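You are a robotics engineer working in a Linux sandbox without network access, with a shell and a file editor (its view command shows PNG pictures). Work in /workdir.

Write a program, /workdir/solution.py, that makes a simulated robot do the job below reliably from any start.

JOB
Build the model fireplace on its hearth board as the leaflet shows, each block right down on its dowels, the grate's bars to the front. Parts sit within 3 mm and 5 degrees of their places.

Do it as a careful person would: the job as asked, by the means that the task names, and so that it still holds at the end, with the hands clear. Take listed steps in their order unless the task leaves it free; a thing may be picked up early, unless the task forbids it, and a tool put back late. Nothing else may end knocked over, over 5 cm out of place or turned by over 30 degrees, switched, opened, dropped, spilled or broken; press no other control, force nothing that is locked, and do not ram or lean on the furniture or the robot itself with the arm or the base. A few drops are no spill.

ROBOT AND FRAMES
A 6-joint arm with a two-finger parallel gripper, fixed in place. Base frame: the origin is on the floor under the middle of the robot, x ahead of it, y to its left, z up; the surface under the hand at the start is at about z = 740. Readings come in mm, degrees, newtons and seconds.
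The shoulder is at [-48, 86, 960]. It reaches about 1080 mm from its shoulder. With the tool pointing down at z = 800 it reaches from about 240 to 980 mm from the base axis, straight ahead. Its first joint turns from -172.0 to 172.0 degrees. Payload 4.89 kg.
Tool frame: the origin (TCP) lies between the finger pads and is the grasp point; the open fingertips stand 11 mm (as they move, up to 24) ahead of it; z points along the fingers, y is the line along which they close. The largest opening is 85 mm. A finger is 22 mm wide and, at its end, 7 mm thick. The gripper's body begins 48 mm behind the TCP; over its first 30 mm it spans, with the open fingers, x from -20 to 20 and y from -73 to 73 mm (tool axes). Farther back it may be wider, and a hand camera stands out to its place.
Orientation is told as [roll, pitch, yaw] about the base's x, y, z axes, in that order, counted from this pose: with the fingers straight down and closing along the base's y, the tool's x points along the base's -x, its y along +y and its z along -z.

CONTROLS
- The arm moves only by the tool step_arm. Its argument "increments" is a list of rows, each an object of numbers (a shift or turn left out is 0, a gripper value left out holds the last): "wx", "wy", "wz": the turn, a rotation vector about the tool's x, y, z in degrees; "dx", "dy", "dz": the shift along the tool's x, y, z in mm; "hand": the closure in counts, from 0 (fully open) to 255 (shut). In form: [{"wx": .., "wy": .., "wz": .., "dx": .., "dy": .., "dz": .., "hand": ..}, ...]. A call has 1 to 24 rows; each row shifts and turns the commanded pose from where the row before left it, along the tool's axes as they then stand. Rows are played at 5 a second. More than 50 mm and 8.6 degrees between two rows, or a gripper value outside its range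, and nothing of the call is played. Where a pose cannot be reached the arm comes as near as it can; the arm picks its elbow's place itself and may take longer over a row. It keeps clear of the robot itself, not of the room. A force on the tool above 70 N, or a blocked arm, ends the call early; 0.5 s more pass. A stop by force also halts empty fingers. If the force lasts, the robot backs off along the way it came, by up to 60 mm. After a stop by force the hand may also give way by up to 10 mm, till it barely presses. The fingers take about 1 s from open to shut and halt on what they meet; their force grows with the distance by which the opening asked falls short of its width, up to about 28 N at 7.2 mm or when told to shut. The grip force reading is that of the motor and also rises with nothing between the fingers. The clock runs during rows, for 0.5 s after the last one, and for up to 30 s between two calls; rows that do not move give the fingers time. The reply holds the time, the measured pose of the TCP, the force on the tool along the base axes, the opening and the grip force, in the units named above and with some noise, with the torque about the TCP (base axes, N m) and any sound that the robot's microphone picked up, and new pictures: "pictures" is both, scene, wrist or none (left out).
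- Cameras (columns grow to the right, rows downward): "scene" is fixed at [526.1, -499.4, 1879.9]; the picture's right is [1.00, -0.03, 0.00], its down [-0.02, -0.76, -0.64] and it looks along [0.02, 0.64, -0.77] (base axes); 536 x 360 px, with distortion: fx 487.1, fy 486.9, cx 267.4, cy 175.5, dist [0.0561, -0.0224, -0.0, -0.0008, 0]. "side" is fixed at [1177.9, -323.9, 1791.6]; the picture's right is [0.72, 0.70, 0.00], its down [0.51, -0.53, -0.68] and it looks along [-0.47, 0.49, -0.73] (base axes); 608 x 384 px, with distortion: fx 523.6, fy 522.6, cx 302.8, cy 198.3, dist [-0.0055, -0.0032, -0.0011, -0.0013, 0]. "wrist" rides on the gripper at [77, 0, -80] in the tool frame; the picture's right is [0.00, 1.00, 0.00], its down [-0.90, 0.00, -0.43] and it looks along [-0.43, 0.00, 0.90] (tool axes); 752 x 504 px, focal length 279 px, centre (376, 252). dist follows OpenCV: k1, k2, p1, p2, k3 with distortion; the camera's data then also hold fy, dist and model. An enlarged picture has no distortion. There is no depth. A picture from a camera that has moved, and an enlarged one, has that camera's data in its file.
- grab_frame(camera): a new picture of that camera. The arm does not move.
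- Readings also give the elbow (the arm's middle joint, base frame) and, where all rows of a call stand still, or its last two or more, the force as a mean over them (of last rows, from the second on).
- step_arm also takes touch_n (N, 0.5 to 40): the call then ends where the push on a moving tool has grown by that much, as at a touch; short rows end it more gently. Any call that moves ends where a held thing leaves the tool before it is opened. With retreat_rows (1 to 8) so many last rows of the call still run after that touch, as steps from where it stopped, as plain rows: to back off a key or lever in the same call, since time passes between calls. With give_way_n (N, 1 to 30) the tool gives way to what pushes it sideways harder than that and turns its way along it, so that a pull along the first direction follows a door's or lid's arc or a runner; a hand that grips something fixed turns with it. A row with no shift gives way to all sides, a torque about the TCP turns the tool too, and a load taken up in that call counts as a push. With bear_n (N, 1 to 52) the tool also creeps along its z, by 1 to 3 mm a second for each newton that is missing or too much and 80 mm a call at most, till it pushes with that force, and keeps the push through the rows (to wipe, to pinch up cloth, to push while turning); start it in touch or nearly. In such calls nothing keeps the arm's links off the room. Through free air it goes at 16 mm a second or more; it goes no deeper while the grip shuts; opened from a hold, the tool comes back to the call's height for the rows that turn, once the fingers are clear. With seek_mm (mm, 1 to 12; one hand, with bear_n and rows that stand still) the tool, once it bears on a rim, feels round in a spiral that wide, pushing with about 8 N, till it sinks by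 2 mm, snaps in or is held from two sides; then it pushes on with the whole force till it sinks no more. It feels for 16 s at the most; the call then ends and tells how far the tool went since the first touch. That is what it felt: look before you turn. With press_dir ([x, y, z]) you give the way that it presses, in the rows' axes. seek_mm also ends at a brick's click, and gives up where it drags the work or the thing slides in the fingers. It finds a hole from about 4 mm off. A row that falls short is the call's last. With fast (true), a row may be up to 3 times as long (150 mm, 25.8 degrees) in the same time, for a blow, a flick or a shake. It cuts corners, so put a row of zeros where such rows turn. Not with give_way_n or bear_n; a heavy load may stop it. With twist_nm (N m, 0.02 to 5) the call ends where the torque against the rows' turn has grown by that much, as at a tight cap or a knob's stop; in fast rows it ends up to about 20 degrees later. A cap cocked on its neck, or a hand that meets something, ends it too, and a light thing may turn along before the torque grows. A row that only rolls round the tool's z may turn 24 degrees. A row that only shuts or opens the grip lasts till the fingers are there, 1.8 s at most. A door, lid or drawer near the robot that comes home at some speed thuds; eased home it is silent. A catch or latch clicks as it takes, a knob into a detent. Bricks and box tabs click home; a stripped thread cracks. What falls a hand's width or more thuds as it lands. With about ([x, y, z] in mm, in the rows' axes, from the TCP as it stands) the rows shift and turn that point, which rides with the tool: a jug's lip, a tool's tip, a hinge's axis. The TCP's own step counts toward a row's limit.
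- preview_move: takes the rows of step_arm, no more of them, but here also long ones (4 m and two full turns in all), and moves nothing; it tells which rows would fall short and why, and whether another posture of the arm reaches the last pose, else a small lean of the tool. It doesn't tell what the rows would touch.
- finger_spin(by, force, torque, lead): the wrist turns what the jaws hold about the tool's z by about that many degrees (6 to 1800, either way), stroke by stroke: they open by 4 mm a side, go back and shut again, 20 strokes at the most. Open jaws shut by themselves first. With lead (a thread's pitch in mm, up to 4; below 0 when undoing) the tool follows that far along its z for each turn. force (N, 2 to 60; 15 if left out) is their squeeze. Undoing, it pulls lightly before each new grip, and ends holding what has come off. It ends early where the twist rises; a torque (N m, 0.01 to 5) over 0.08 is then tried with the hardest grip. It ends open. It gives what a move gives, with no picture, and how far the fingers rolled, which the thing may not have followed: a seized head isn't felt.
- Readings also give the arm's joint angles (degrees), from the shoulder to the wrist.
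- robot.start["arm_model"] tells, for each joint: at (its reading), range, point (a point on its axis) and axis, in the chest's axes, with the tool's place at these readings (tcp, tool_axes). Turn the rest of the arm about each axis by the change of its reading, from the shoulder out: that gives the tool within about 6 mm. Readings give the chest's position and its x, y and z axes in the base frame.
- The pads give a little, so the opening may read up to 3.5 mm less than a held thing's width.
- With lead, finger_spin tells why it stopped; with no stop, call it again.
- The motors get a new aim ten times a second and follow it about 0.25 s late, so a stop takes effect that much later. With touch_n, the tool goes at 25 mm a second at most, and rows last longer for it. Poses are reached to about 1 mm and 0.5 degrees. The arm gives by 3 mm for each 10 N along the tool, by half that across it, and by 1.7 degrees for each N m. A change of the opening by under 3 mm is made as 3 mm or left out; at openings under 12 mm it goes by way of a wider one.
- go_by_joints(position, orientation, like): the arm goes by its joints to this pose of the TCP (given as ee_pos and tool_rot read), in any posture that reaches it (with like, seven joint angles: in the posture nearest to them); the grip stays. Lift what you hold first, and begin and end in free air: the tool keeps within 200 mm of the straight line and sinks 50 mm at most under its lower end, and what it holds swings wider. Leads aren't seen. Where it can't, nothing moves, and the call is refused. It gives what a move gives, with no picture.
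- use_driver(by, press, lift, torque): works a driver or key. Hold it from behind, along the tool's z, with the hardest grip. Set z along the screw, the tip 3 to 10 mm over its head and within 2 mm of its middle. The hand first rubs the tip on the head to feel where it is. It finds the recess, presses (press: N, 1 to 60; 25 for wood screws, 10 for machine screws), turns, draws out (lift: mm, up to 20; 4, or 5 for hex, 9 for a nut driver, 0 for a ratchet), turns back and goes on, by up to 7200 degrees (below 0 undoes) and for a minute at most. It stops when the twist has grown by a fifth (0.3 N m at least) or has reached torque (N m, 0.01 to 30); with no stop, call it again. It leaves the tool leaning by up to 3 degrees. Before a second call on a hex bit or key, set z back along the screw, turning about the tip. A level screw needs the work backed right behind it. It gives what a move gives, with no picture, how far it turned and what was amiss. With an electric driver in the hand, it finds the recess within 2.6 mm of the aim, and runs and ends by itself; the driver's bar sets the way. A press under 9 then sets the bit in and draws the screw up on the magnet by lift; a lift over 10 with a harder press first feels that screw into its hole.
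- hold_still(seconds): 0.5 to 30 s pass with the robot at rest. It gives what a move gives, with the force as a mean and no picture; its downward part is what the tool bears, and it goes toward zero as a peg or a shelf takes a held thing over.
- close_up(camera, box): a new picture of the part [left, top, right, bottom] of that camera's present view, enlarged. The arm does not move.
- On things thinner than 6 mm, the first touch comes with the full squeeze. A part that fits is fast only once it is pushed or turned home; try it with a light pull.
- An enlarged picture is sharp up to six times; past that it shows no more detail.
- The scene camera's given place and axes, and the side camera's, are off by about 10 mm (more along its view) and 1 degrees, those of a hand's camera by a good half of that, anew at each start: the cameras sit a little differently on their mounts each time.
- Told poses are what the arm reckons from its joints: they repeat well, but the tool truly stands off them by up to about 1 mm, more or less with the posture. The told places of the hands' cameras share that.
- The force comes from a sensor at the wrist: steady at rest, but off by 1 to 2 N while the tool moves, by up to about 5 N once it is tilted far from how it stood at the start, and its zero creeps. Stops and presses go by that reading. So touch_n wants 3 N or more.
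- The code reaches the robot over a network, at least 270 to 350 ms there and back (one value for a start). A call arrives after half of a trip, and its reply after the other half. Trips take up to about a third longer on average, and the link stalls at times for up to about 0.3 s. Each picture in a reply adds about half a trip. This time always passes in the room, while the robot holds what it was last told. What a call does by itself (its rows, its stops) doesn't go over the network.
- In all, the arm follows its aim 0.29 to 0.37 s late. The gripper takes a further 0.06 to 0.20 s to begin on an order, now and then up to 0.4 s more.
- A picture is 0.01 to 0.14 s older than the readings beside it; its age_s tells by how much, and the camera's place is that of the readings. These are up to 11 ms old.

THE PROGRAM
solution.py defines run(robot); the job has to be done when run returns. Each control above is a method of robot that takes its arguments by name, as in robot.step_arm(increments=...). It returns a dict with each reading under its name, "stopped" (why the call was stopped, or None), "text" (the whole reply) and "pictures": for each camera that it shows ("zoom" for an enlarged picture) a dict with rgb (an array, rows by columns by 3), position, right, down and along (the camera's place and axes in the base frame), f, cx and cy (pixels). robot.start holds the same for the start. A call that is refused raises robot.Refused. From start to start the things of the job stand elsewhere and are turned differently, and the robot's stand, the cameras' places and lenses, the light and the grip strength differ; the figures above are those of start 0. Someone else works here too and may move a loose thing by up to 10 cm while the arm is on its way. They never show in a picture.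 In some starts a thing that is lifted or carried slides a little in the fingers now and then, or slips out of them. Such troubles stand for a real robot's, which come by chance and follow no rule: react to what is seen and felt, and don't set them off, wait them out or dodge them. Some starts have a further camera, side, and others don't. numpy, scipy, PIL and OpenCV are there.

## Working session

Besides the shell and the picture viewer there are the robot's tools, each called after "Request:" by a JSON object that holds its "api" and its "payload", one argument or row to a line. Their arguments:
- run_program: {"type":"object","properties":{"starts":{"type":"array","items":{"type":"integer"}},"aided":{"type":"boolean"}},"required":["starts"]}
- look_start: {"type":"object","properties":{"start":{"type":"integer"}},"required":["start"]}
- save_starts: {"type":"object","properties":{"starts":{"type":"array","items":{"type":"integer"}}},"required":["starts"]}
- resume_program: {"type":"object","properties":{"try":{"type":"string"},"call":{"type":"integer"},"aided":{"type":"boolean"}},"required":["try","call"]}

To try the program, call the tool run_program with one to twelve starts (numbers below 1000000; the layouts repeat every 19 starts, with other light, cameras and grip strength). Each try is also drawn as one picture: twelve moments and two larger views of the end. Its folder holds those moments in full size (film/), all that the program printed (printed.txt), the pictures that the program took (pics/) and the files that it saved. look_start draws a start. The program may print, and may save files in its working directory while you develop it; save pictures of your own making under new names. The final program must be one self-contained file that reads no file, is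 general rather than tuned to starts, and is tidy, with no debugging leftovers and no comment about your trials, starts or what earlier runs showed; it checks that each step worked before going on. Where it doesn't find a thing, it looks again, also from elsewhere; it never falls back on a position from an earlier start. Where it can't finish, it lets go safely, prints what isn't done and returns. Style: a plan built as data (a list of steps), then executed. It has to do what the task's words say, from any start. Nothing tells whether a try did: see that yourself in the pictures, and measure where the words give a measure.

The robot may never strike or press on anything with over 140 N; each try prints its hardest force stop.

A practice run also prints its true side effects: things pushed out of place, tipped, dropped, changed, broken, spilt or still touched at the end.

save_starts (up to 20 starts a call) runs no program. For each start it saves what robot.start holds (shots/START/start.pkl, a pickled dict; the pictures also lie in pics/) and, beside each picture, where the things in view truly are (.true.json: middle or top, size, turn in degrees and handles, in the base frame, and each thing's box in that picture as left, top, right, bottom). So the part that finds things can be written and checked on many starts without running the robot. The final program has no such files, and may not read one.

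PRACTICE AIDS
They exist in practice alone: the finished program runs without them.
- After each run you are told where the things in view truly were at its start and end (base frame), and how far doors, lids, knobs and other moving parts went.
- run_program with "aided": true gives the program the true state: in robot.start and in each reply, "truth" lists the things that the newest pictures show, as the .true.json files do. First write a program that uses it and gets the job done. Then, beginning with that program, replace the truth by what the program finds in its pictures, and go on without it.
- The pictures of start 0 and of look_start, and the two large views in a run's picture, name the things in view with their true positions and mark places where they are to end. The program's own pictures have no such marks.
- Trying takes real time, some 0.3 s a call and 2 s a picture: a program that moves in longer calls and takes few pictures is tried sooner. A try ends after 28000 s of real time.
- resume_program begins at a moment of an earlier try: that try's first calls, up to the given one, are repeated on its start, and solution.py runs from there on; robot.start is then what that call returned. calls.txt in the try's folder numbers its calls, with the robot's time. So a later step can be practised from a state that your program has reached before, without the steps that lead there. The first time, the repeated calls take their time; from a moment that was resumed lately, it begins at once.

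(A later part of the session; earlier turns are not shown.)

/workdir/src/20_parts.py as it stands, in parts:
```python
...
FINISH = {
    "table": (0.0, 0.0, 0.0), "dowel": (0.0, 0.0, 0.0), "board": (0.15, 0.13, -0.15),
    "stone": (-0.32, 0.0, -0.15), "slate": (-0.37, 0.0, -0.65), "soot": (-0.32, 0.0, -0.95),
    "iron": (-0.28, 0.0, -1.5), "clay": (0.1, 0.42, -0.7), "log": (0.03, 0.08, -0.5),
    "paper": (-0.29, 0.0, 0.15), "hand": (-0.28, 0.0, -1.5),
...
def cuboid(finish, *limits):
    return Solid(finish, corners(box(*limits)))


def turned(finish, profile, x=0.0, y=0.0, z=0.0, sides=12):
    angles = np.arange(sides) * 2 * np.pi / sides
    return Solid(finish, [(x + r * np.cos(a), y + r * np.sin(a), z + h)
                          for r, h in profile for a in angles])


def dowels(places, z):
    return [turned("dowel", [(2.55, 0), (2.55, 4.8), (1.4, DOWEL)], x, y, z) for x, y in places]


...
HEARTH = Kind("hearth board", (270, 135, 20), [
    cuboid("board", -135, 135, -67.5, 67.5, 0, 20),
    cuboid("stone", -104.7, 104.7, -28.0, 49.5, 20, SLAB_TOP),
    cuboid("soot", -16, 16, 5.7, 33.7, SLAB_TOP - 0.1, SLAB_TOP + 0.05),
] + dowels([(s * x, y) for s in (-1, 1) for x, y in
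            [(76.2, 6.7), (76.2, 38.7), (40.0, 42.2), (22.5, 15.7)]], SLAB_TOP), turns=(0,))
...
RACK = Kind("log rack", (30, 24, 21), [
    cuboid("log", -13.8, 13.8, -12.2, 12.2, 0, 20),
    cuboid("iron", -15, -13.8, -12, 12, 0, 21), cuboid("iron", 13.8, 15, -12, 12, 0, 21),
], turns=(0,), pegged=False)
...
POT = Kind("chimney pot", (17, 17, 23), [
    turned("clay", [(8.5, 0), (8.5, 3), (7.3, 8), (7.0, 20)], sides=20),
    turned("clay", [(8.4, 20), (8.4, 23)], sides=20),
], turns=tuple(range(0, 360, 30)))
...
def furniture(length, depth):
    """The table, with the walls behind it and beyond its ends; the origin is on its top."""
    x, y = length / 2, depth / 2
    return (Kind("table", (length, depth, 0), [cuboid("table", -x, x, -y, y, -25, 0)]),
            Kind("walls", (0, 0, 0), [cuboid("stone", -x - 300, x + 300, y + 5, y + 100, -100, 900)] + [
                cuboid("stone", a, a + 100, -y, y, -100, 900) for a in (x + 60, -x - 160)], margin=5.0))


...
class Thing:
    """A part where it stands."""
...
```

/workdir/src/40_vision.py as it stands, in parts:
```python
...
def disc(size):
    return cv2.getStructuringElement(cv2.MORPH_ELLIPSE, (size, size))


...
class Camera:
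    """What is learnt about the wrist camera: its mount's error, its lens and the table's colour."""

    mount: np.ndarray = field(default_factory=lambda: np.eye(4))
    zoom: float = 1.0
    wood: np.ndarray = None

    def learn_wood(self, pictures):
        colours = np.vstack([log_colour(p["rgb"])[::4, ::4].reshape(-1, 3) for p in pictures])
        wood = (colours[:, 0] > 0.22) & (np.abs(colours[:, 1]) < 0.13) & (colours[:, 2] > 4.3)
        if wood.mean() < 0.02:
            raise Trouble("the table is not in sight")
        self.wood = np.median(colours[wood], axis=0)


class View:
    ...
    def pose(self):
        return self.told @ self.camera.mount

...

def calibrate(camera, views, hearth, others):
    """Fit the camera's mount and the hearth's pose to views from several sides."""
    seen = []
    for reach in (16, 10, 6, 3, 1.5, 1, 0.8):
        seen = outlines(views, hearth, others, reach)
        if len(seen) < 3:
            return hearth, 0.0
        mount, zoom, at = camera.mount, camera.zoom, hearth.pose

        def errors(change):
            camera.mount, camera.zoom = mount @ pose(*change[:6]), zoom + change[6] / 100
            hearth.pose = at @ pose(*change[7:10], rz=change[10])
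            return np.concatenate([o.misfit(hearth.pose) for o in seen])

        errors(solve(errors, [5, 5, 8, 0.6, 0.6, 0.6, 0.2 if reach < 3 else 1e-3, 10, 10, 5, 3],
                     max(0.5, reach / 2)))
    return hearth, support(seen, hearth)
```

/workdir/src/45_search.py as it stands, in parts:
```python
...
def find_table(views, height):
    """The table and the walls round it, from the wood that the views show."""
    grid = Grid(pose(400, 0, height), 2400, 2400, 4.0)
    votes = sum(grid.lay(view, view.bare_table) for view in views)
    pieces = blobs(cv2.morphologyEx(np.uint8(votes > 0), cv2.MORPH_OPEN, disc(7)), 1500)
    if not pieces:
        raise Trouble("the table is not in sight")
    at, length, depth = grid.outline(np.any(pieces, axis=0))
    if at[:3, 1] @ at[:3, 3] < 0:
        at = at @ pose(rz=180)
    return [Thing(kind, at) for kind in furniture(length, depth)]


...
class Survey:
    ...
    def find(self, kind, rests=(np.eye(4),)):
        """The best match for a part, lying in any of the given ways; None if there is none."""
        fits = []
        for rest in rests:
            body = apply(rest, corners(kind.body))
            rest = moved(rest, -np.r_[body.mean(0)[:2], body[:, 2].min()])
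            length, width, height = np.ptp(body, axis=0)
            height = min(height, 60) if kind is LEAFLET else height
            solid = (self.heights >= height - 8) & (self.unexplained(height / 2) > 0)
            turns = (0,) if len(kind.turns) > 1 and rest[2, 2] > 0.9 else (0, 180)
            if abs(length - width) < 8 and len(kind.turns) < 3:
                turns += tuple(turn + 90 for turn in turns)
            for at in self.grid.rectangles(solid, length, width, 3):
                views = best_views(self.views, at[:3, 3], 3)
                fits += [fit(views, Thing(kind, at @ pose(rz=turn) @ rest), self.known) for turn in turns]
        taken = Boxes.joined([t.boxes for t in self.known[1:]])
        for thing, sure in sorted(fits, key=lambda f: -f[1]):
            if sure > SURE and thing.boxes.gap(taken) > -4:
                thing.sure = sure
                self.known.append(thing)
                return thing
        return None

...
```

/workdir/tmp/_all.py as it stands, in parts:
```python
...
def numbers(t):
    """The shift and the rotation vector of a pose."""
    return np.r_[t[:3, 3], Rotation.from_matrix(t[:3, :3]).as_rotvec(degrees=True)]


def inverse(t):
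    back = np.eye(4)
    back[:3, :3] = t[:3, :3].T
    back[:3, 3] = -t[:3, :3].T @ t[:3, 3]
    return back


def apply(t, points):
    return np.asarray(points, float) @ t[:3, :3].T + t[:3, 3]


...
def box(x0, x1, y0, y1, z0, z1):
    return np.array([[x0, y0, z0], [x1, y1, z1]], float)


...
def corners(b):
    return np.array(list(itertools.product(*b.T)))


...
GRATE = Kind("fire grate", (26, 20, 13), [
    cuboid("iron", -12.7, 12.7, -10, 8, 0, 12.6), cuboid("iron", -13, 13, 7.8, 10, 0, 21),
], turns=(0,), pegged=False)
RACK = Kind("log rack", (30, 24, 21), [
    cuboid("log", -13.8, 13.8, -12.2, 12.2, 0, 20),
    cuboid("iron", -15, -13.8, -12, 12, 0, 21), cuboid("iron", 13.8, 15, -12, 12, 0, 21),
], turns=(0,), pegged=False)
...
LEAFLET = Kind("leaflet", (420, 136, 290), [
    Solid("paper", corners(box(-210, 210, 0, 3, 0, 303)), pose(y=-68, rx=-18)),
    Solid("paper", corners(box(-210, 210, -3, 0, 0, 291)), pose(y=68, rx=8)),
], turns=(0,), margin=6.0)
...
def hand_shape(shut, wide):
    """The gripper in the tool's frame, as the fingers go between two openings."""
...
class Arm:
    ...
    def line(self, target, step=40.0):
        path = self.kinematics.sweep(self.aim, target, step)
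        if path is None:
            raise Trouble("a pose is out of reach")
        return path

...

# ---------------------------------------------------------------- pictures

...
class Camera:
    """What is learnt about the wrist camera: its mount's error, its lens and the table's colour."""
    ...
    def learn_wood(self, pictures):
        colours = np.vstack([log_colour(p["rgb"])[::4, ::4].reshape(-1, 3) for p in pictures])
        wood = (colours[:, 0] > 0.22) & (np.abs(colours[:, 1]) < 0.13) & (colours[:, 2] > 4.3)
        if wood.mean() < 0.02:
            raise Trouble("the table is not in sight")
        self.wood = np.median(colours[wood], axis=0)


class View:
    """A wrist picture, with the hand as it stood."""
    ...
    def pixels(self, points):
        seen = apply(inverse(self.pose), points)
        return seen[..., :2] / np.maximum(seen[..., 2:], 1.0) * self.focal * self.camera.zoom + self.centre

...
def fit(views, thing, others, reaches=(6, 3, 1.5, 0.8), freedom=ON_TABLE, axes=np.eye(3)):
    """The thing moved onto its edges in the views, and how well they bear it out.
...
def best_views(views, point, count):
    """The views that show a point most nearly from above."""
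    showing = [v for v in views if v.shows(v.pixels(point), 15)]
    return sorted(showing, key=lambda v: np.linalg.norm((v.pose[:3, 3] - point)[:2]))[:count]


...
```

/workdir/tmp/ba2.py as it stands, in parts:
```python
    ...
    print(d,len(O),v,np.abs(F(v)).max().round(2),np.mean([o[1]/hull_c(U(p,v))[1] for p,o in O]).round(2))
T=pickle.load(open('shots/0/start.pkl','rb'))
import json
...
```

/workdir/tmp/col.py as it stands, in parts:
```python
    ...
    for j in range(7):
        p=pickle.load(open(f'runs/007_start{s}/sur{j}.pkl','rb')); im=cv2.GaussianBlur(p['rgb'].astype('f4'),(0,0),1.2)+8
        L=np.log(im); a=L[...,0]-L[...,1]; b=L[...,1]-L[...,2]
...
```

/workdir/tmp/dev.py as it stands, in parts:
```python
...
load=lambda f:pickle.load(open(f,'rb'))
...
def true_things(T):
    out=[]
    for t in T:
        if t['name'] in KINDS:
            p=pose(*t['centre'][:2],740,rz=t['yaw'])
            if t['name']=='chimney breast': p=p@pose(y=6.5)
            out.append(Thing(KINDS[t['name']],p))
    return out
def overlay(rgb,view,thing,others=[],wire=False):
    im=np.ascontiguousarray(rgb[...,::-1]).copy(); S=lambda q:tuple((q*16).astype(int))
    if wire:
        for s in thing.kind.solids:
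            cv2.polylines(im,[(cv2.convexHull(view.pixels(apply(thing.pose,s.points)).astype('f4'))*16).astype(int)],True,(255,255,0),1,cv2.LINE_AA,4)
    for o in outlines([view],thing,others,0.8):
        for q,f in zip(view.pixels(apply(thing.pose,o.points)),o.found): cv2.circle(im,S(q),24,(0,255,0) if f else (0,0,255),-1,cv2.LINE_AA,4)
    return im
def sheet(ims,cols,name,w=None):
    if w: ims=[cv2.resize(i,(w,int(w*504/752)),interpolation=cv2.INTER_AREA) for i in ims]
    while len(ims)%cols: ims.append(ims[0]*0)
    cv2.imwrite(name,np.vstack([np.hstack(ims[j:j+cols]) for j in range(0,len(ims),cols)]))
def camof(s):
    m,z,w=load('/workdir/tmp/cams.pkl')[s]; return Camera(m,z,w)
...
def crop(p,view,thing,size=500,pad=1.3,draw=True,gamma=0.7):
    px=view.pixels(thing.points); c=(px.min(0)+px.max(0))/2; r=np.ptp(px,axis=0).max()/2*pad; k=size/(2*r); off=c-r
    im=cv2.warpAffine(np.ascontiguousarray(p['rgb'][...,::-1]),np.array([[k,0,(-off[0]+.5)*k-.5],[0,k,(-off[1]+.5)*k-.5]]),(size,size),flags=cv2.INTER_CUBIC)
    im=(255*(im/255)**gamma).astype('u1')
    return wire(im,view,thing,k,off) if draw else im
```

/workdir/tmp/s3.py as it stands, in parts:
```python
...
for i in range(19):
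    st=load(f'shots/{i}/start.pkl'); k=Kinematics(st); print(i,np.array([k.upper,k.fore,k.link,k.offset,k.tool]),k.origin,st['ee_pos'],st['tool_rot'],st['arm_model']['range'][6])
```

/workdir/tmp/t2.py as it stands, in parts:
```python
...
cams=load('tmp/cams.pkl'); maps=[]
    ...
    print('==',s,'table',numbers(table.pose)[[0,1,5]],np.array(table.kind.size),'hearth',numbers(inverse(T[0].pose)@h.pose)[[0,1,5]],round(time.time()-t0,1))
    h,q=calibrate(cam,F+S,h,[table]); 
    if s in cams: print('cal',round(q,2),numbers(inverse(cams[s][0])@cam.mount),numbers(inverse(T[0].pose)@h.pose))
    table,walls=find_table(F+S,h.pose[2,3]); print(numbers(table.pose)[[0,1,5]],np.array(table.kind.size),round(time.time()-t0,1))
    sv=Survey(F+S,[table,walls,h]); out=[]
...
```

View /workdir/tmp/a.png

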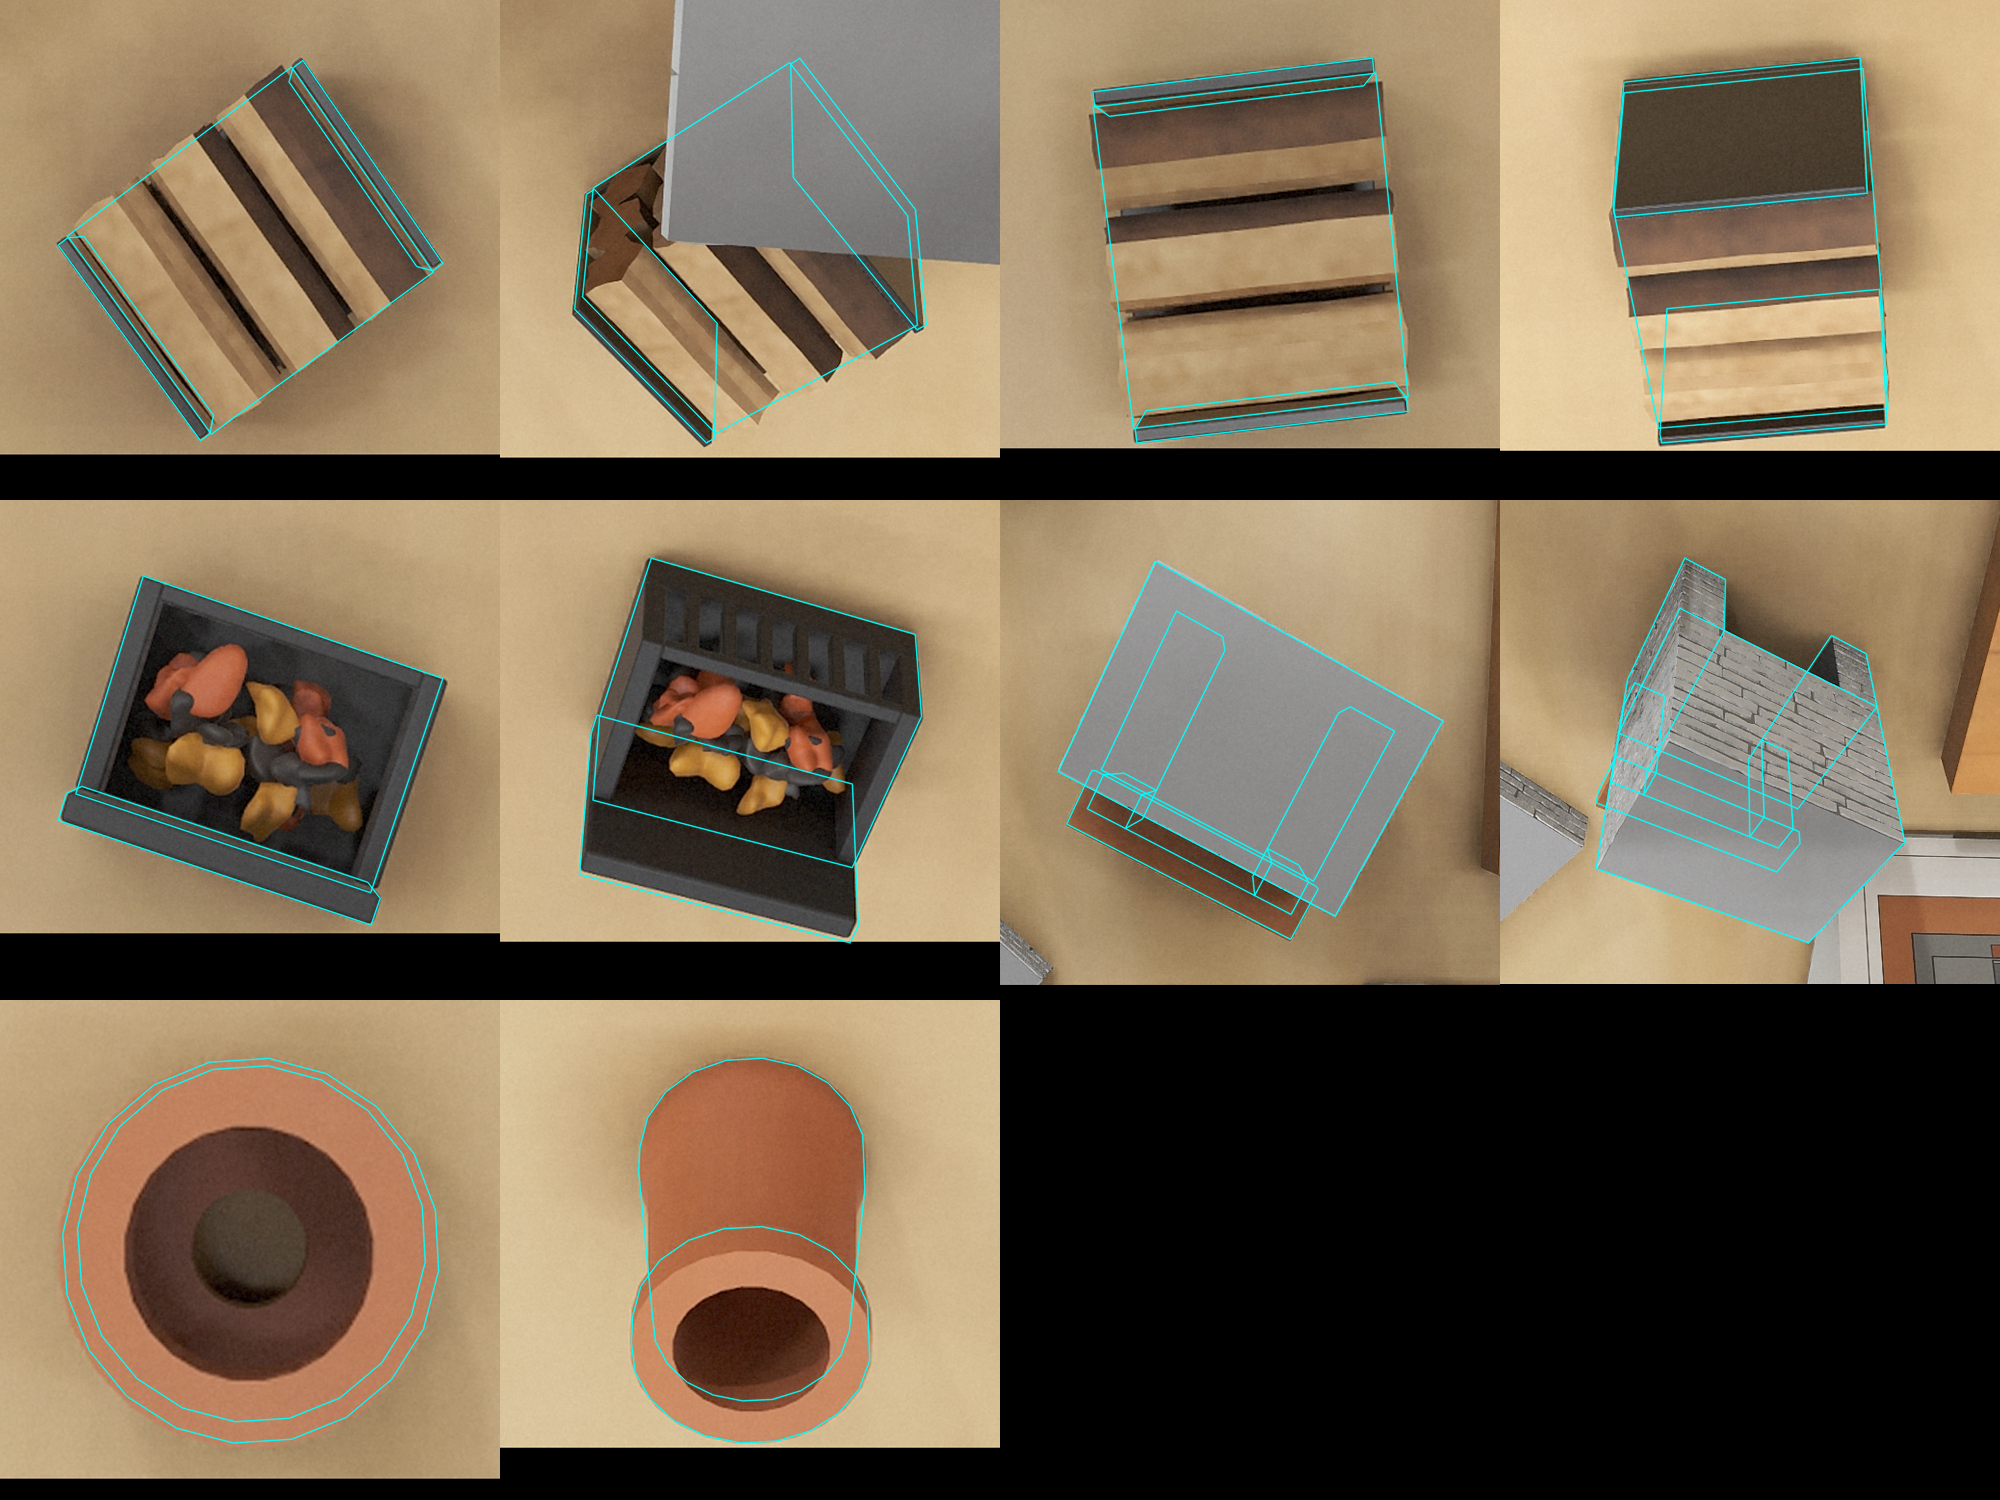

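```bash
cd /workdir && python3 - <<'E'
s=open('/workdir/src/20_parts.py').read()
s=s.replace('''    cuboid("log", -13.8, 13.8, -12.2, 12.2, 0, 20),
''','''    cuboid("wood", -13.8, 13.8, -12.2, 12.2, 0, 20.6),
    cuboid("bark", 7.8, 13.8, -12.3, 12.3, 20, 21), cuboid("bark", 1.8, 4.9, -12.3, 12.3, 20, 20.8),
''')
s=s.replace('"log": (0.03, 0.08, -0.5)','"bark": (-0.12, 0.12, -1.0)').replace('"table": (0.0, 0.0, 0.0), "dowel": (0.0, 0.0, 0.0)','"wood": (0.0, 0.0, 0.0)').replace('turned("dowel"','turned("wood"').replace('cuboid("table"','cuboid("wood"')
s=s.replace('y + 5, y + 100, -100, 900','y + 5, y + 100, 0, 900').replace('-y, y, -100, 900','-y, y, 0, 900')
s=s.replace('''    turned("clay", [(8.5, 0), (8.5, 3), (7.3, 8), (7.0, 20)], sides=20),
    turned("clay", [(8.4, 20), (8.4, 23)], sides=20),''','''    turned("clay", [(8.5, 0), (8.5, 3), (7.4, 8), (7.0, 20)], sides=24),
    turned("clay", [(8.45, 20), (8.45, 23)], sides=24),''')
open('/workdir/src/20_parts.py','w').write(s)
s=open('/workdir/src/40_vision.py').read()
s=s.replace('''def calibrate(camera, views, hearth, others):
    """Fit the camera's mount and the hearth's pose to views from several sides."""''','''def calibrate(camera, views, hearth, others, rise):
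    """Fit the camera's mount and the hearth's pose, its height within rise, to several views."""''')
s=s.replace('''0.2 if reach < 3 else 1e-3, 10, 10, 5, 3]''','''0.02, 10, 10, rise, 3]''')
s=s.replace('    zoom: float = 1.0\n','    zoom: float = 0.996\n')
open('/workdir/src/40_vision.py','w').write(s)
s=open('/workdir/src/45_search.py').read()
s=s.replace('''cv2.MORPH_OPEN, disc(7)), 1500)''','''cv2.MORPH_OPEN, disc(21)), 1500)''')
s=s.replace('''            turns = (0,) if len(kind.turns) > 1 and rest[2, 2] > 0.9 else (0, 180)
            if abs(length - width) < 8 and len(kind.turns) < 3:
                turns += tuple(turn + 90 for turn in turns)
''','''            alike = 360 // len(kind.turns) if rest[2, 2] > 0.9 else 360
            turns = range(0, alike, 180 if abs(length - width) > 10 else 90 if length > 40 else 45)
''')
open('/workdir/src/45_search.py','w').write(s)
s=open('/workdir/tmp/t2.py').read()
s=s.replace("h,q=calibrate(cam,F+S,h,[table]); ","""tries=[]
    for turn in (0,180):
        c=copy.copy(cam)
        for v in F+S: v.camera=c
        tries.append((*calibrate(c,F+S,Thing(HEARTH,h.pose@pose(rz=turn)),[table],1e-3),c))
    print([round(t[1],2) for t in tries]); h,q,cam=max(tries,key=lambda t:t[1])
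    for v in F+S: v.camera=cam""")
s=s.replace("table,walls=find_table(F+S,h.pose[2,3]);","""if s in cams: cam.mount,cam.zoom=cams[s][:2]
    table,walls=find_table(S,h.pose[2,3]);""")
open('/workdir/tmp/t2.py','w').write(s)
E
python3 tmp/t2.py 0 1 3 6 7 9 11 17
```

```text
== 0 table [575.43 398.13 -46.32] [1202.77  467.71    0.  ] hearth [ 7.44  7.05 -0.49] 1.0
[np.float64(0.85), np.float64(0.45)]
cal 0.85 [-0.68 -2.55  1.74 -0.27  0.07 -0.06] [-0.38  0.1   0.    0.    0.   -0.12]
[576. 406. -45.] [1200.42  470.69    0.  ] 2.1
leaflet MISSING | panel 0.78 0.8 1 | breast 0.68 0.7 1 | pier 0.81 1.2 1 | pier 0.79 1.0 0 | block 0.85 1.2 1 | block 0.81 0.1 -0 | lintel 0.79 1.2 0 | coping 0.83 0.3 0 | rack 0.61 2.4 -0 | log rack MISSING | grate 0.72 2.0 -0 | pot 0.80 1.2 0 8.5
== 1 table [644. 200. -45.] [1197.6   473.52    0.  ] hearth [-3.28  1.46  0.12] 0.9
[np.float64(0.77), np.float64(0.45)]
cal 0.77 [-0.65 -3.25  2.04 -0.35  0.25 -0.25] [-1.03  1.48  0.    0.    0.    0.29]
[647. 197. -45.] [1200.42  473.52    0.  ] 2.0
leaflet MISSING | panel 0.70 2.0 -0 | breast 0.69 0.7 -0 | pier 0.65 1.8 -1 | pier 0.62 1.1 -1 | block 0.61 1.4 0 | block 0.83 0.2 -0 | lintel 0.76 1.0 -0 | coping 0.67 1.9 -0 | rack 0.57 0.7 -0 | log rack MISSING | grate 0.61 1.7 -175 | pot 0.77 1.0 0 8.5
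== 3 table [738.74 355.7  -46.33] [1201.88  479.97    0.  ] hearth [-4.17 -6.85  0.25] 1.0
[np.float64(0.72), np.float64(0.41)]
cal 0.72 [-0.01 -3.19  1.43 -0.27 -0.14  0.5 ] [-0.54 -0.75 -0.    0.    0.    0.4 ]
[752. 370. -45.] [1206.08  476.35    0.  ] 2.1
leaflet 0.66 0.0 0 | panel 0.68 1.1 1 | breast 0.56 1.6 2 | pier 0.63 1.6 1 | pier 0.60 0.8 1 | wide chimney block MISSING | block 0.58 0.2 0 | lintel 0.74 1.5 1 | coping 0.61 1.4 0 | log rack MISSING | log rack MISSING | fire grate MISSING | pot 0.53 1.5 0 8.5
== 6 table [511. 331. -45.] [1225.88  487.66    0.  ] hearth [ 2.22 -3.93  0.15] 1.1
[np.float64(0.71), np.float64(0.42)]
cal 0.71 [-0.12 -2.83 -0.2  -0.43  0.05 -0.08] [-0.2   0.4   0.    0.    0.   -0.24]
[504. 336. -45.] [1203.25  473.52    0.  ] 2.2
leaflet 0.60 0.0 0 | panel 0.78 0.8 0 | breast 0.72 0.4 -0 | pier 0.76 0.8 0 | pier 0.74 0.3 0 | block 0.69 1.0 0 | block 0.72 0.1 0 | lintel 0.75 0.2 -0 | coping 0.73 0.7 0 | log rack MISSING | log rack MISSING | grate 0.61 0.2 2 | pot 0.75 1.0 0 7.9
== 7 table [743.96 360.6  -46.67] [1209.72  482.27    0.  ] hearth [ 2.81 -0.58  0.24] 0.9
[np.float64(0.75), np.float64(0.37)]
[752. 370. -45.] [1200.42  470.69    0.  ] 2.0
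leaflet MISSING | panel 0.92 0.6 -0 | breast 0.81 0.7 0 | pier 0.86 0.1 -0 | pier 0.86 0.7 -0 | block 0.83 0.0 0 | block 0.82 0.3 0 | lintel 0.74 0.4 0 | coping 0.59 0.6 -3 | log rack MISSING | log rack MISSING | grate 0.67 0.3 4 | chimney pot MISSING 8.0
== 9 table [574.98 385.35 -46.32] [1204.07  471.77    0.  ] hearth [ 3.23 -5.63 -0.22] 0.9
[np.float64(0.85), np.float64(0.46)]
cal 0.85 [ 0.13 -3.81  0.8  -0.45  0.1  -0.37] [-0.2   0.25  0.    0.    0.   -0.23]
[577.72 405.93 -45.16] [1203.5   475.83    0.  ] 2.0
leaflet 0.71 3.5 -1 | panel 0.76 2.3 -1 | breast 0.63 1.0 -0 | pier 0.77 2.0 -1 | pier 0.66 1.5 -1 | block 0.79 0.6 -1 | block 0.65 0.7 0 | lintel 0.76 0.9 -0 | coping 0.72 1.3 -1 | log rack MISSING | log rack MISSING | grate 0.62 2.4 178 | pot 0.96 0.7 0 8.7
== 11 table [685.29 227.49 -44.64] [1212.91  483.95    0.  ] hearth [-0.48  0.39  0.71] 0.9
[np.float64(0.81), np.float64(0.48)]
cal 0.81 [-0.15 -3.87  0.77 -0.4   0.15 -0.2 ] [-0.04  0.13 -0.    0.    0.    0.12]
[682. 230. -45.] [1203.25  473.52    0.  ] 1.9
leaflet 0.55 0.0 0 | panel 0.79 0.4 0 | breast 0.69 1.3 0 | pier 0.81 2.0 -0 | pier 0.71 1.4 -1 | block 0.58 1.0 1 | block 0.76 1.3 0 | lintel 0.72 1.5 -0 | coping 0.78 1.4 -0 | rack 0.56 1.5 0 | log rack MISSING | grate 0.55 1.9 179 | pot 0.80 0.5 0 8.3
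== 17 table [620.61 438.45 -45.25] [1222.76  501.02    0.  ] hearth [5.14 4.95 0.3 ] 1.0
[np.float64(0.71), np.float64(0.38)]
cal 0.71 [ 0.68 -4.12  1.49 -0.53 -0.2   0.34] [0.26 1.59 0.   0.   0.   0.21]
[611.8  441.93 -44.78] [1200.6   474.62    0.  ] 2.1
leaflet MISSING | panel 0.62 1.3 1 | breast 0.60 1.0 1 | pier 0.65 1.0 1 | pier 0.53 0.9 1 | block 0.79 0.4 1 | block 0.72 1.6 -0 | lintel 0.68 1.2 1 | coping 0.66 0.8 1 | log rack MISSING | log rack MISSING | fire grate MISSING | chimney pot MISSING 8.3
```

View /workdir/tmp/a.png

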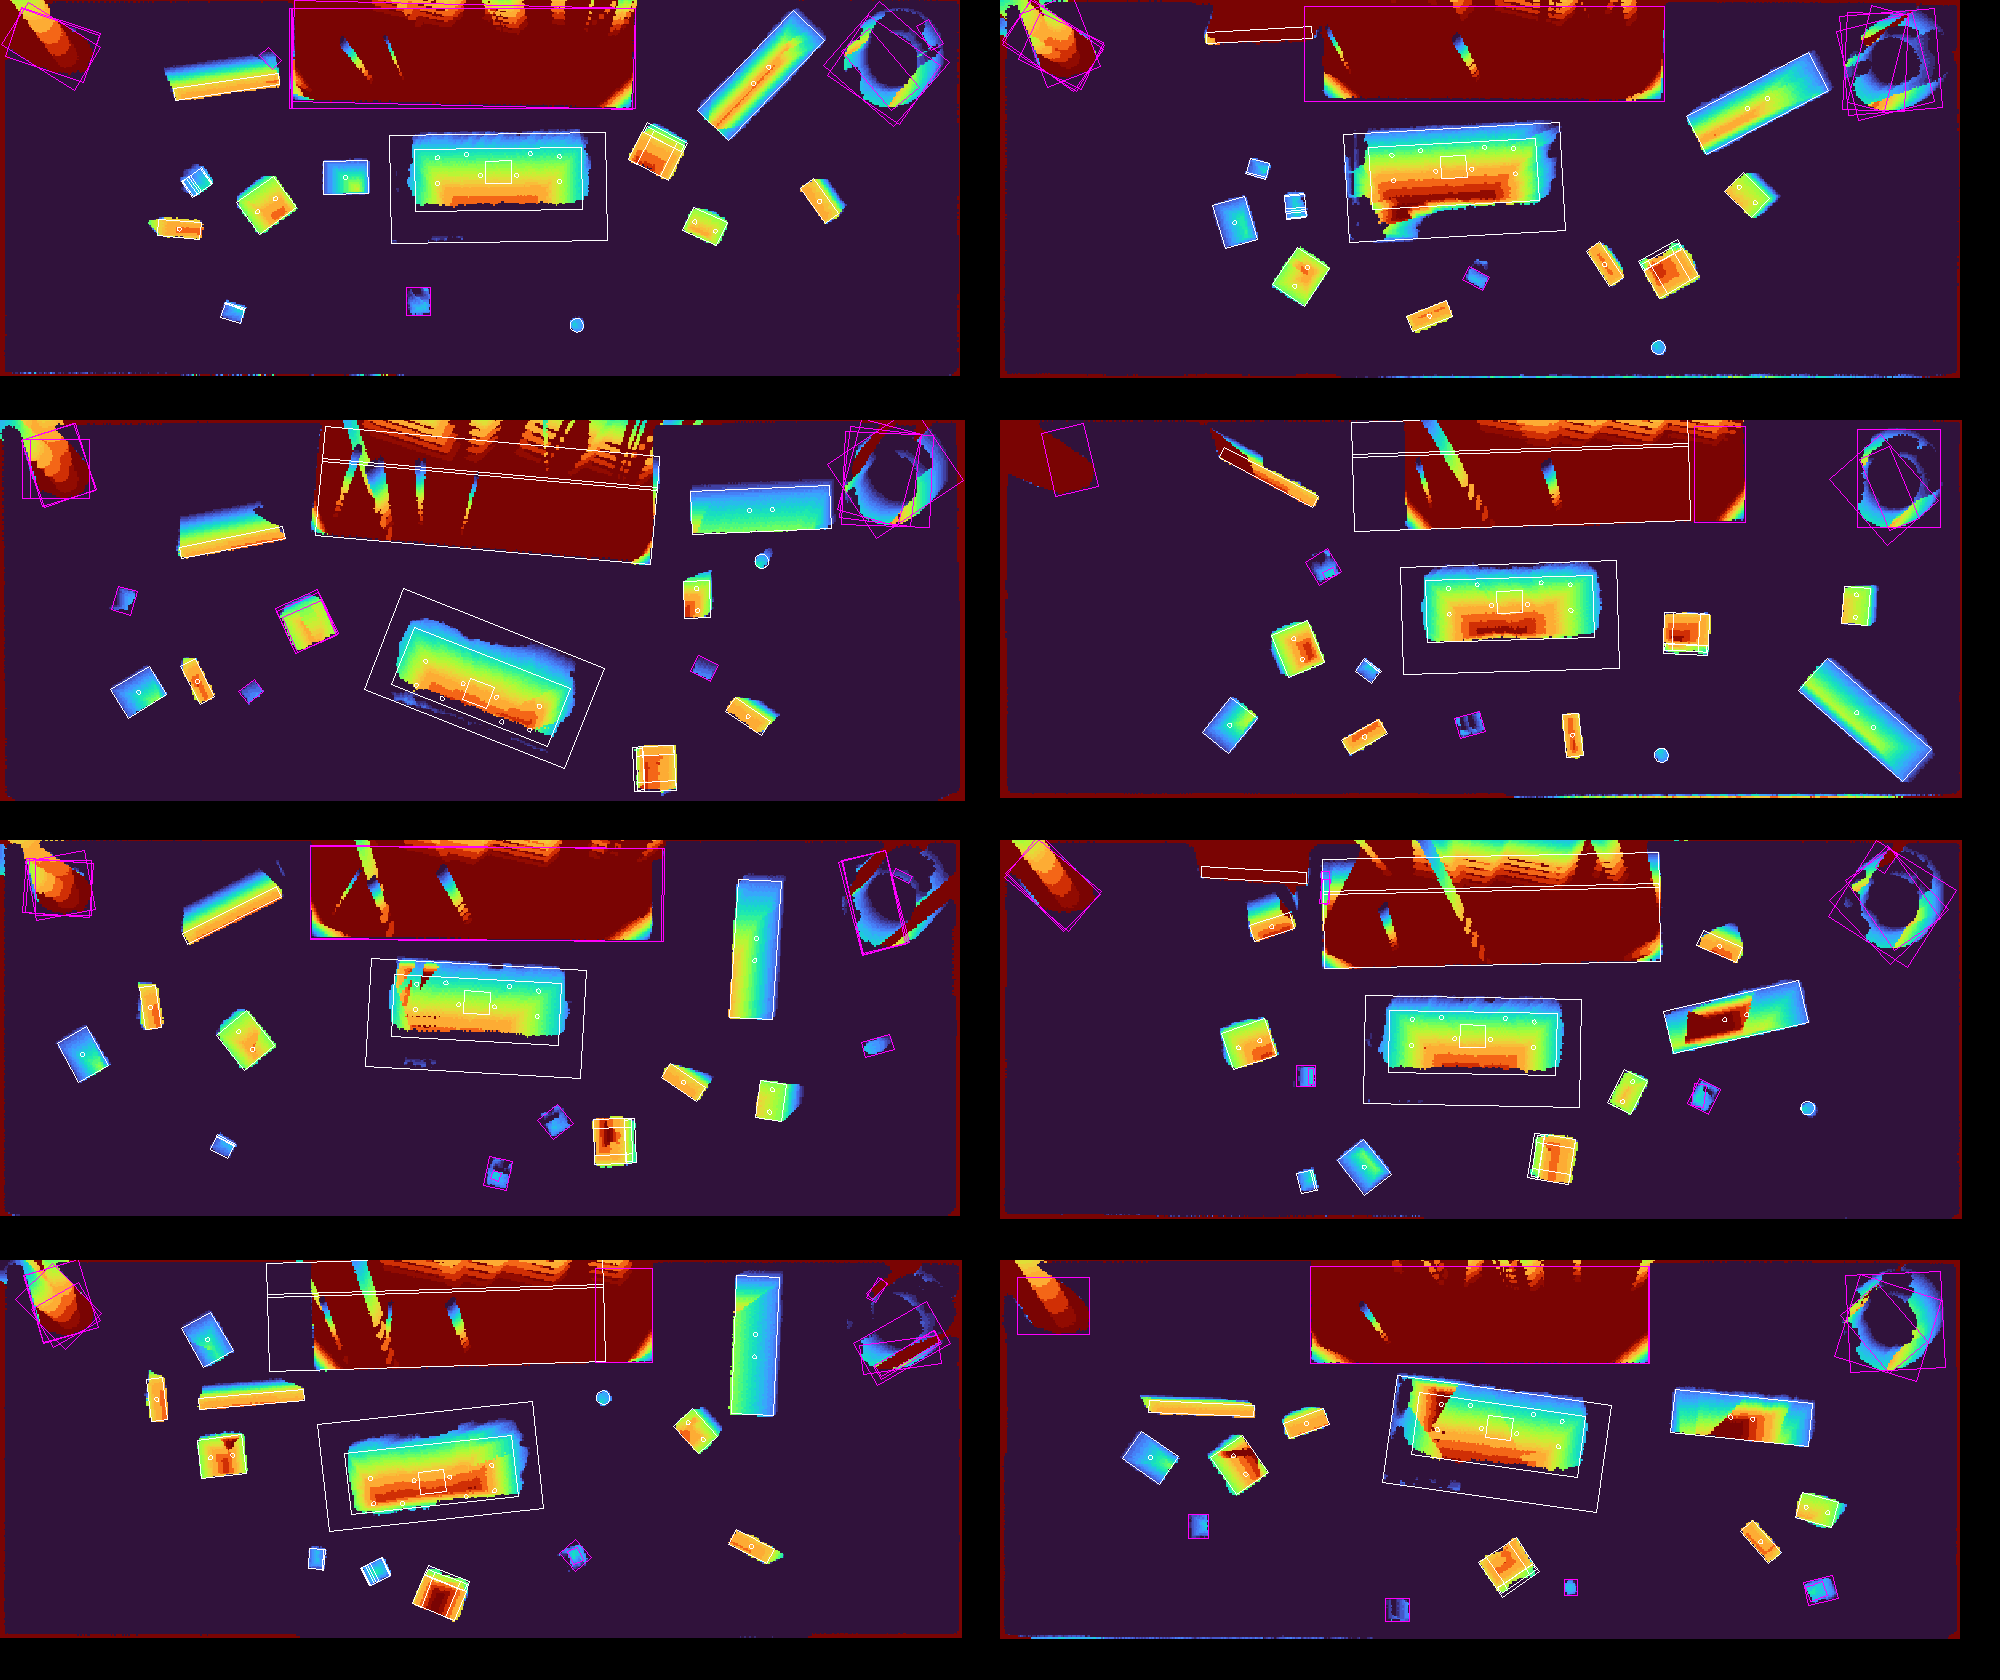

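```bash
cd /workdir && cat > tmp/t3.py <<'E'
exec(open('tmp/dev.py').read())
cams={}; ims=[]
for s in (0,1,3,6,9,11,17):
    d=f'runs/007_start{s}/'; cam=Camera(); cam.learn_wood([load(d+f'fan{j}.pkl') for j in range(3)])
    mk=lambda n:(lambda p:View(cam,p,Thing(hand_shape(85,85),p['at'])))(load(d+n+'.pkl'))
    F=[mk(f'fan{j}') for j in range(3)]; S=[mk(f'sur{j}') for j in range(7)]; C=[mk(f'cal{j}') for j in range(6)]; T=true_things(load(d+'truth.pkl'))
    table,walls=find_table(S,740)
    h,q=calibrate(cam,F+S+C,Thing(HEARTH,T[0].pose.copy()),[table],3); cams[s]=(cam.mount,cam.zoom,cam.wood)
    print(s,numbers(cam.mount),round(cam.zoom,4),numbers(inverse(T[0].pose)@h.pose),round(q,2))
    E=np.array([numbers(inverse(h.pose)@fit([v],h,[table],(2,1,.8))[0].pose)[[0,1,5]] for v in F+S[1:5]+C]); print(E.T)
    p=load(d+'fan0.pkl'); v=F[0]
    im=np.ascontiguousarray(p['rgb'][...,::-1]).copy(); im=(255*(im/255)**0.5).astype('u1')
    k=4; x0,y0=190,285; im=cv2.resize(im[y0:y0+125,x0:x0+110],None,fx=k,fy=k,interpolation=cv2.INTER_CUBIC)
    c=corners(box(-11,11,42.6,50.1,-26.5,11))*[1,-1,1]; px=(v.pixels(apply(p['at'],c))-[x0,y0]+.5)*k-.5
    for i in range(8):
        for j in range(i):
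            if (c[i]!=c[j]).sum()==1: cv2.line(im,tuple(px[i].astype(int)),tuple(px[j].astype(int)),(255,255,0),1,cv2.LINE_AA)
    ims.append(im)
pickle.dump(cams,open('tmp/cams.pkl','wb')); sheet(ims,4,'tmp/a.png')
E
python3 tmp/t3.py
```

```text
0 [  0.63  -2.39 -10.93   0.28   0.01  -0.27] 0.9974 [-0.4  -0.05 -0.1   0.    0.   -0.13] 0.78
[[-0.02 -0.2   1.37  0.12  0.09 -0.06  0.27  0.05 -0.41  0.1   0.01  0.15 -0.13]
 [ 0.57  0.72  0.63 -0.24  0.11  0.25 -0.04 -0.25  0.01  0.39  0.04 -0.05 -0.14]
 [ 0.18 -0.14 -0.05 -0.16 -0.01 -0.01  0.17 -0.02 -0.03  0.03  0.03  0.01 -0.04]]
1 [-0.12 -4.2  -1.77 -0.38 -0.15 -0.25] 0.9972 [-0.81  0.87  0.33  0.    0.    0.2 ] 0.65
[[ 0.03 -0.12  2.15 -0.39  0.01 -0.4   0.38  0.04 -0.03  0.18  0.13 -0.08 -0.16]
 [ 1.5   0.09  0.06  0.51  1.05  1.02  0.24 -0.02 -0.06  0.04 -0.09 -0.43  0.12]
 [ 0.32 -0.12 -0.03 -0.54  0.02  0.05  0.37  0.06  0.04 -0.02  0.07 -0.01 -0.05]]
3 [ 1.69 -2.53 -3.94 -0.52  0.07  0.34] 0.9968 [-0.5  -0.45 -0.01  0.    0.    0.31] 0.72
[[-0.27  0.15 -0.99  0.22 -0.33  0.19 -0.43 -0.04 -0.06  0.35 -0.2  -0.04  0.22]
 [-0.06 -0.48 -0.95  0.02  0.14 -0.18 -0.06 -0.07 -0.11 -0.24  0.16  0.25  0.04]
 [-0.01  0.02  0.12 -0.06 -0.03  0.03 -0.03 -0.04 -0.02 -0.01 -0.03 -0.    0.02]]
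6 [ 3.67 -5.01 10.22 -0.32 -0.04  0.38] 0.9968 [-0.29  0.2  -0.19  0.    0.   -0.28] 0.72
[[ 0.14  0.03  0.27 -0.21  0.13 -0.18  0.71 -0.05 -0.11  0.02  0.01  0.12 -0.01]
 [ 0.65 -0.06  0.11  0.03  0.21  0.79 -0.09  0.03 -0.14  0.2  -0.02 -0.13 -0.26]
 [ 0.27  0.01 -0.01 -0.25 -0.   -0.05  0.1   0.01  0.01  0.07 -0.04  0.01 -0.11]]
9 [-2.48  4.76  0.54 -0.12  0.83  0.11] 0.997 [-0.27  0.04  0.15  0.    0.   -0.23] 0.76
[[-0.2   0.14  0.45 -0.31  0.22 -0.2   0.38 -0.1  -0.18  0.27 -0.01  0.15 -0.15]
 [ 0.48  0.73  0.28 -0.19  0.19  0.16 -0.21 -0.26 -0.05  0.31  0.04 -0.08 -0.05]
 [ 0.04  0.11 -0.06 -0.21  0.05  0.03  0.28 -0.01  0.03  0.04  0.    0.06 -0.04]]
11 [ 0.43 -2.31  0.63 -0.    0.    0.45] 0.9969 [-0.14  0.26 -0.06  0.    0.    0.06] 0.75
[[ 0.09 -0.16 -2.21  0.6   0.42  0.03 -0.36  0.16  0.02 -0.1   0.05 -0.1   0.02]
 [-0.6  -0.1   0.08  0.02 -0.34 -0.15  0.29  0.01  0.09 -0.09 -0.02 -0.08  0.02]
 [-0.05 -0.14 -0.11 -0.01  0.    0.05  0.03  0.01  0.02 -0.05 -0.02 -0.06  0.12]]
17 [ 4.91  1.4   5.18  0.81 -0.02  0.01] 0.9975 [0.13 0.83 0.19 0.   0.   0.17] 0.65
[[-0.65 -0.01  0.74 -0.17  0.54 -0.78  0.29  0.1  -0.08 -0.12  0.09  0.23 -0.27]
 [ 1.32  1.56  1.45  0.13  0.99  0.58 -0.19 -0.26 -0.21  0.13 -0.07 -0.34  0.32]
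 [ 0.14 -0.18 -0.25 -0.37 -0.01  0.01  0.33  0.05  0.03 -0.01  0.02  0.07 -0.08]]
```

View /workdir/tmp/a.png

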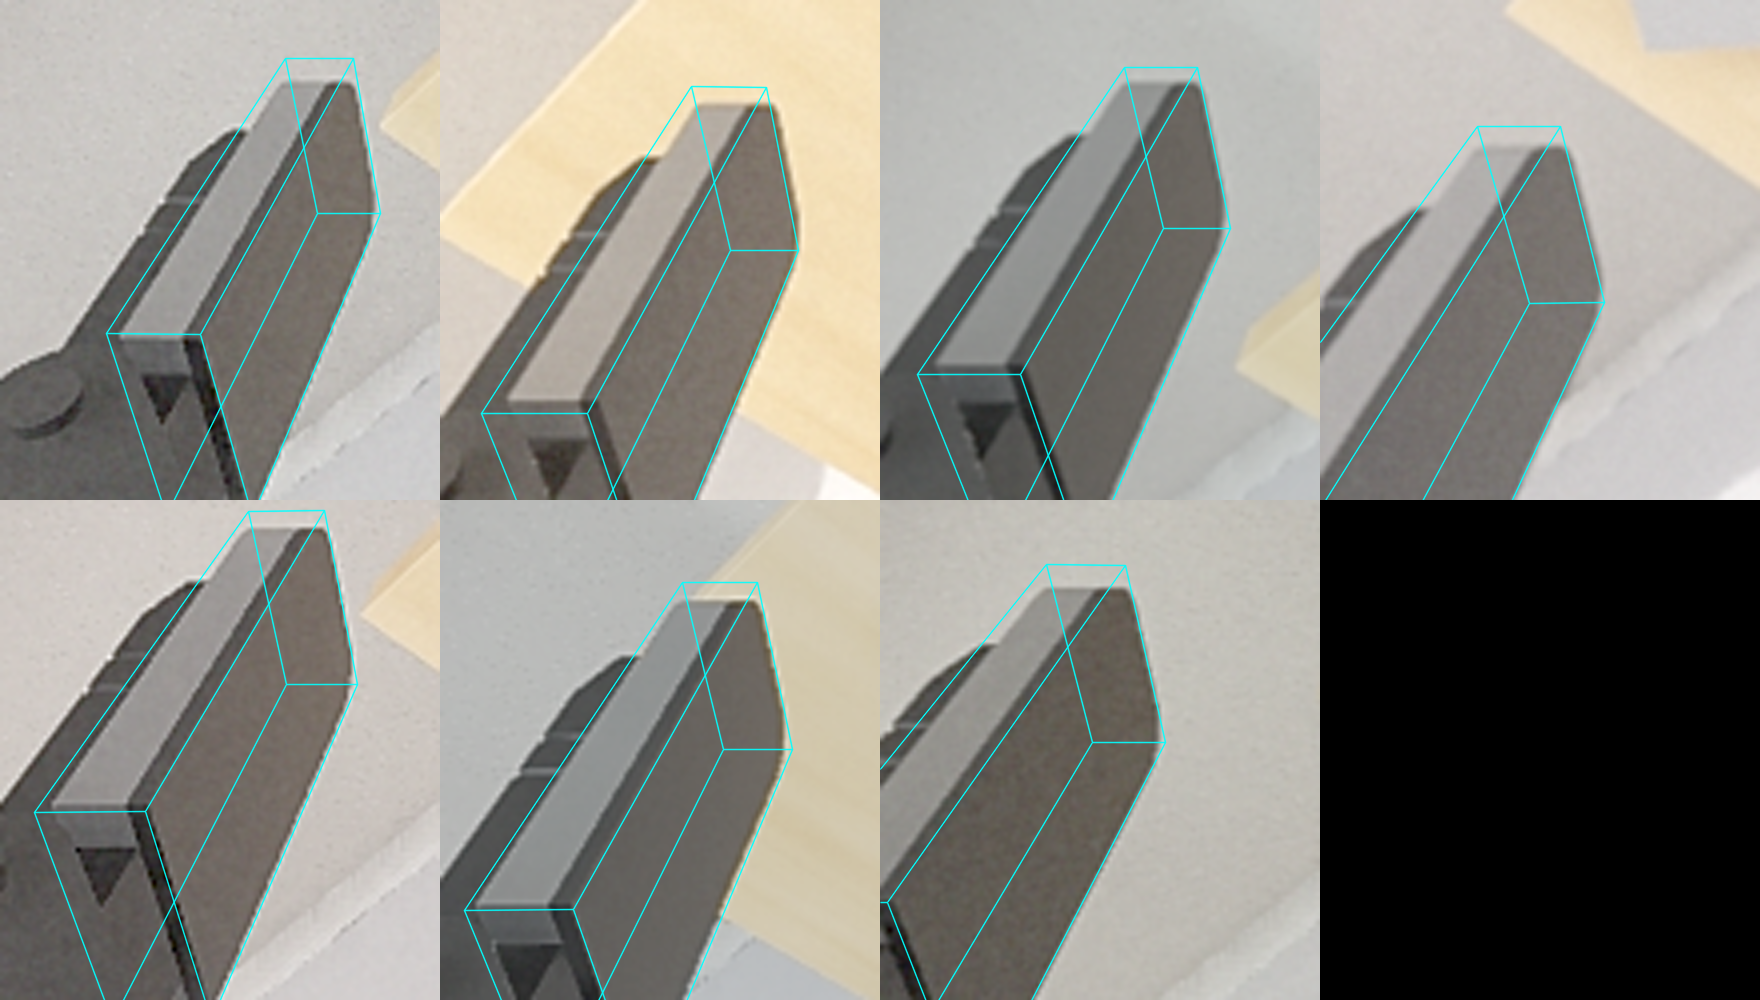

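```bash
cd /workdir && cat > tmp/s6.py <<'E'
exec(open('tmp/dev.py').read())
print([sorted(load(f'shots/{i}/start.pkl')['pictures']['wrist']) for i in range(19)].count(sorted(load(f'shots/0/start.pkl')['pictures']['wrist'])),sorted(load(f'shots/0/start.pkl')['pictures']['wrist']))
ims=[];small=[]
for s in (0,17,3):
    d=f'runs/007_start{s}/'; cam=camof(s); P=[load(d+f'sur{j}.pkl') for j in range(7)]; S=[View(cam,p,Thing(hand_shape(85,85),p['at'])) for p in P]
    T=true_things(load(d+'truth.pkl')); table,walls=find_table(S,740)
    for t in T:
        O=[table,walls]+[u for u in T if u is not t]
        if t.kind is LEAFLET:
            u,q=fit(S,t,O); print(s,numbers(inverse(t.pose)@u.pose),q)
            ims+=[overlay(P[j]['rgb'],S[j],t,O,True) for j in (0,2,4)]
        if t.kind in(RACK,GRATE):
            V=best_views(S,t.middle,3); r=[fit(V,Thing(t.kind,t.pose@pose(rz=a)),O) for a in (0,90,180,270)]; print(s,t.kind.name,np.array([x[1] for x in r]),numbers(inverse(t.pose)@r[0][0].pose))
            small+=[crop(P[S.index(v)],v,r[0][0],330,1.6) for v in V[:2]]
sheet(ims,3,'tmp/a.png',660); sheet(small,6,'tmp/b.png')
E
python3 tmp/s6.py
```

```text
19 ['age_s', 'along', 'cx', 'cy', 'down', 'f', 'position', 'rgb', 'right']
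0 log rack [0.62 0.21 0.59 0.19] [0.55 2.46 0.   0.   0.   0.74]
0 log rack [0.73 0.16 0.51 0.08] [ 1.41  1.36  0.    0.    0.   -0.68]
0 fire grate [0.7  0.41 0.58 0.45] [ 0.77 -1.36  0.    0.    0.   -4.02]
0 [1.12 0.63 0.   0.   0.   0.49] 0.6785714285714286
17 log rack [0.47 0.09 0.32 0.13] [ 0.6  -2.01  0.    0.    0.    1.17]
17 log rack [0.38 0.08 0.41 0.17] [ 0.3  -2.18  0.    0.    0.    2.27]
17 fire grate [0.32 0.31 0.42 0.53] [-0.1  -0.03  0.    0.    0.    4.09]
17 [ 1.96  1.65  0.    0.    0.   -0.07] 0.6942675159235668
3 log rack [0.33 0.   0.3  0.  ] [ -0.9    1.42   0.     0.     0.   -10.11]
3 log rack [0.63 0.1  0.26 0.  ] [ 0.78 -0.28  0.    0.    0.    0.44]
3 fire grate [0.44 0.33 0.37 0.33] [ 0.19  0.26  0.    0.    0.   -6.84]
```

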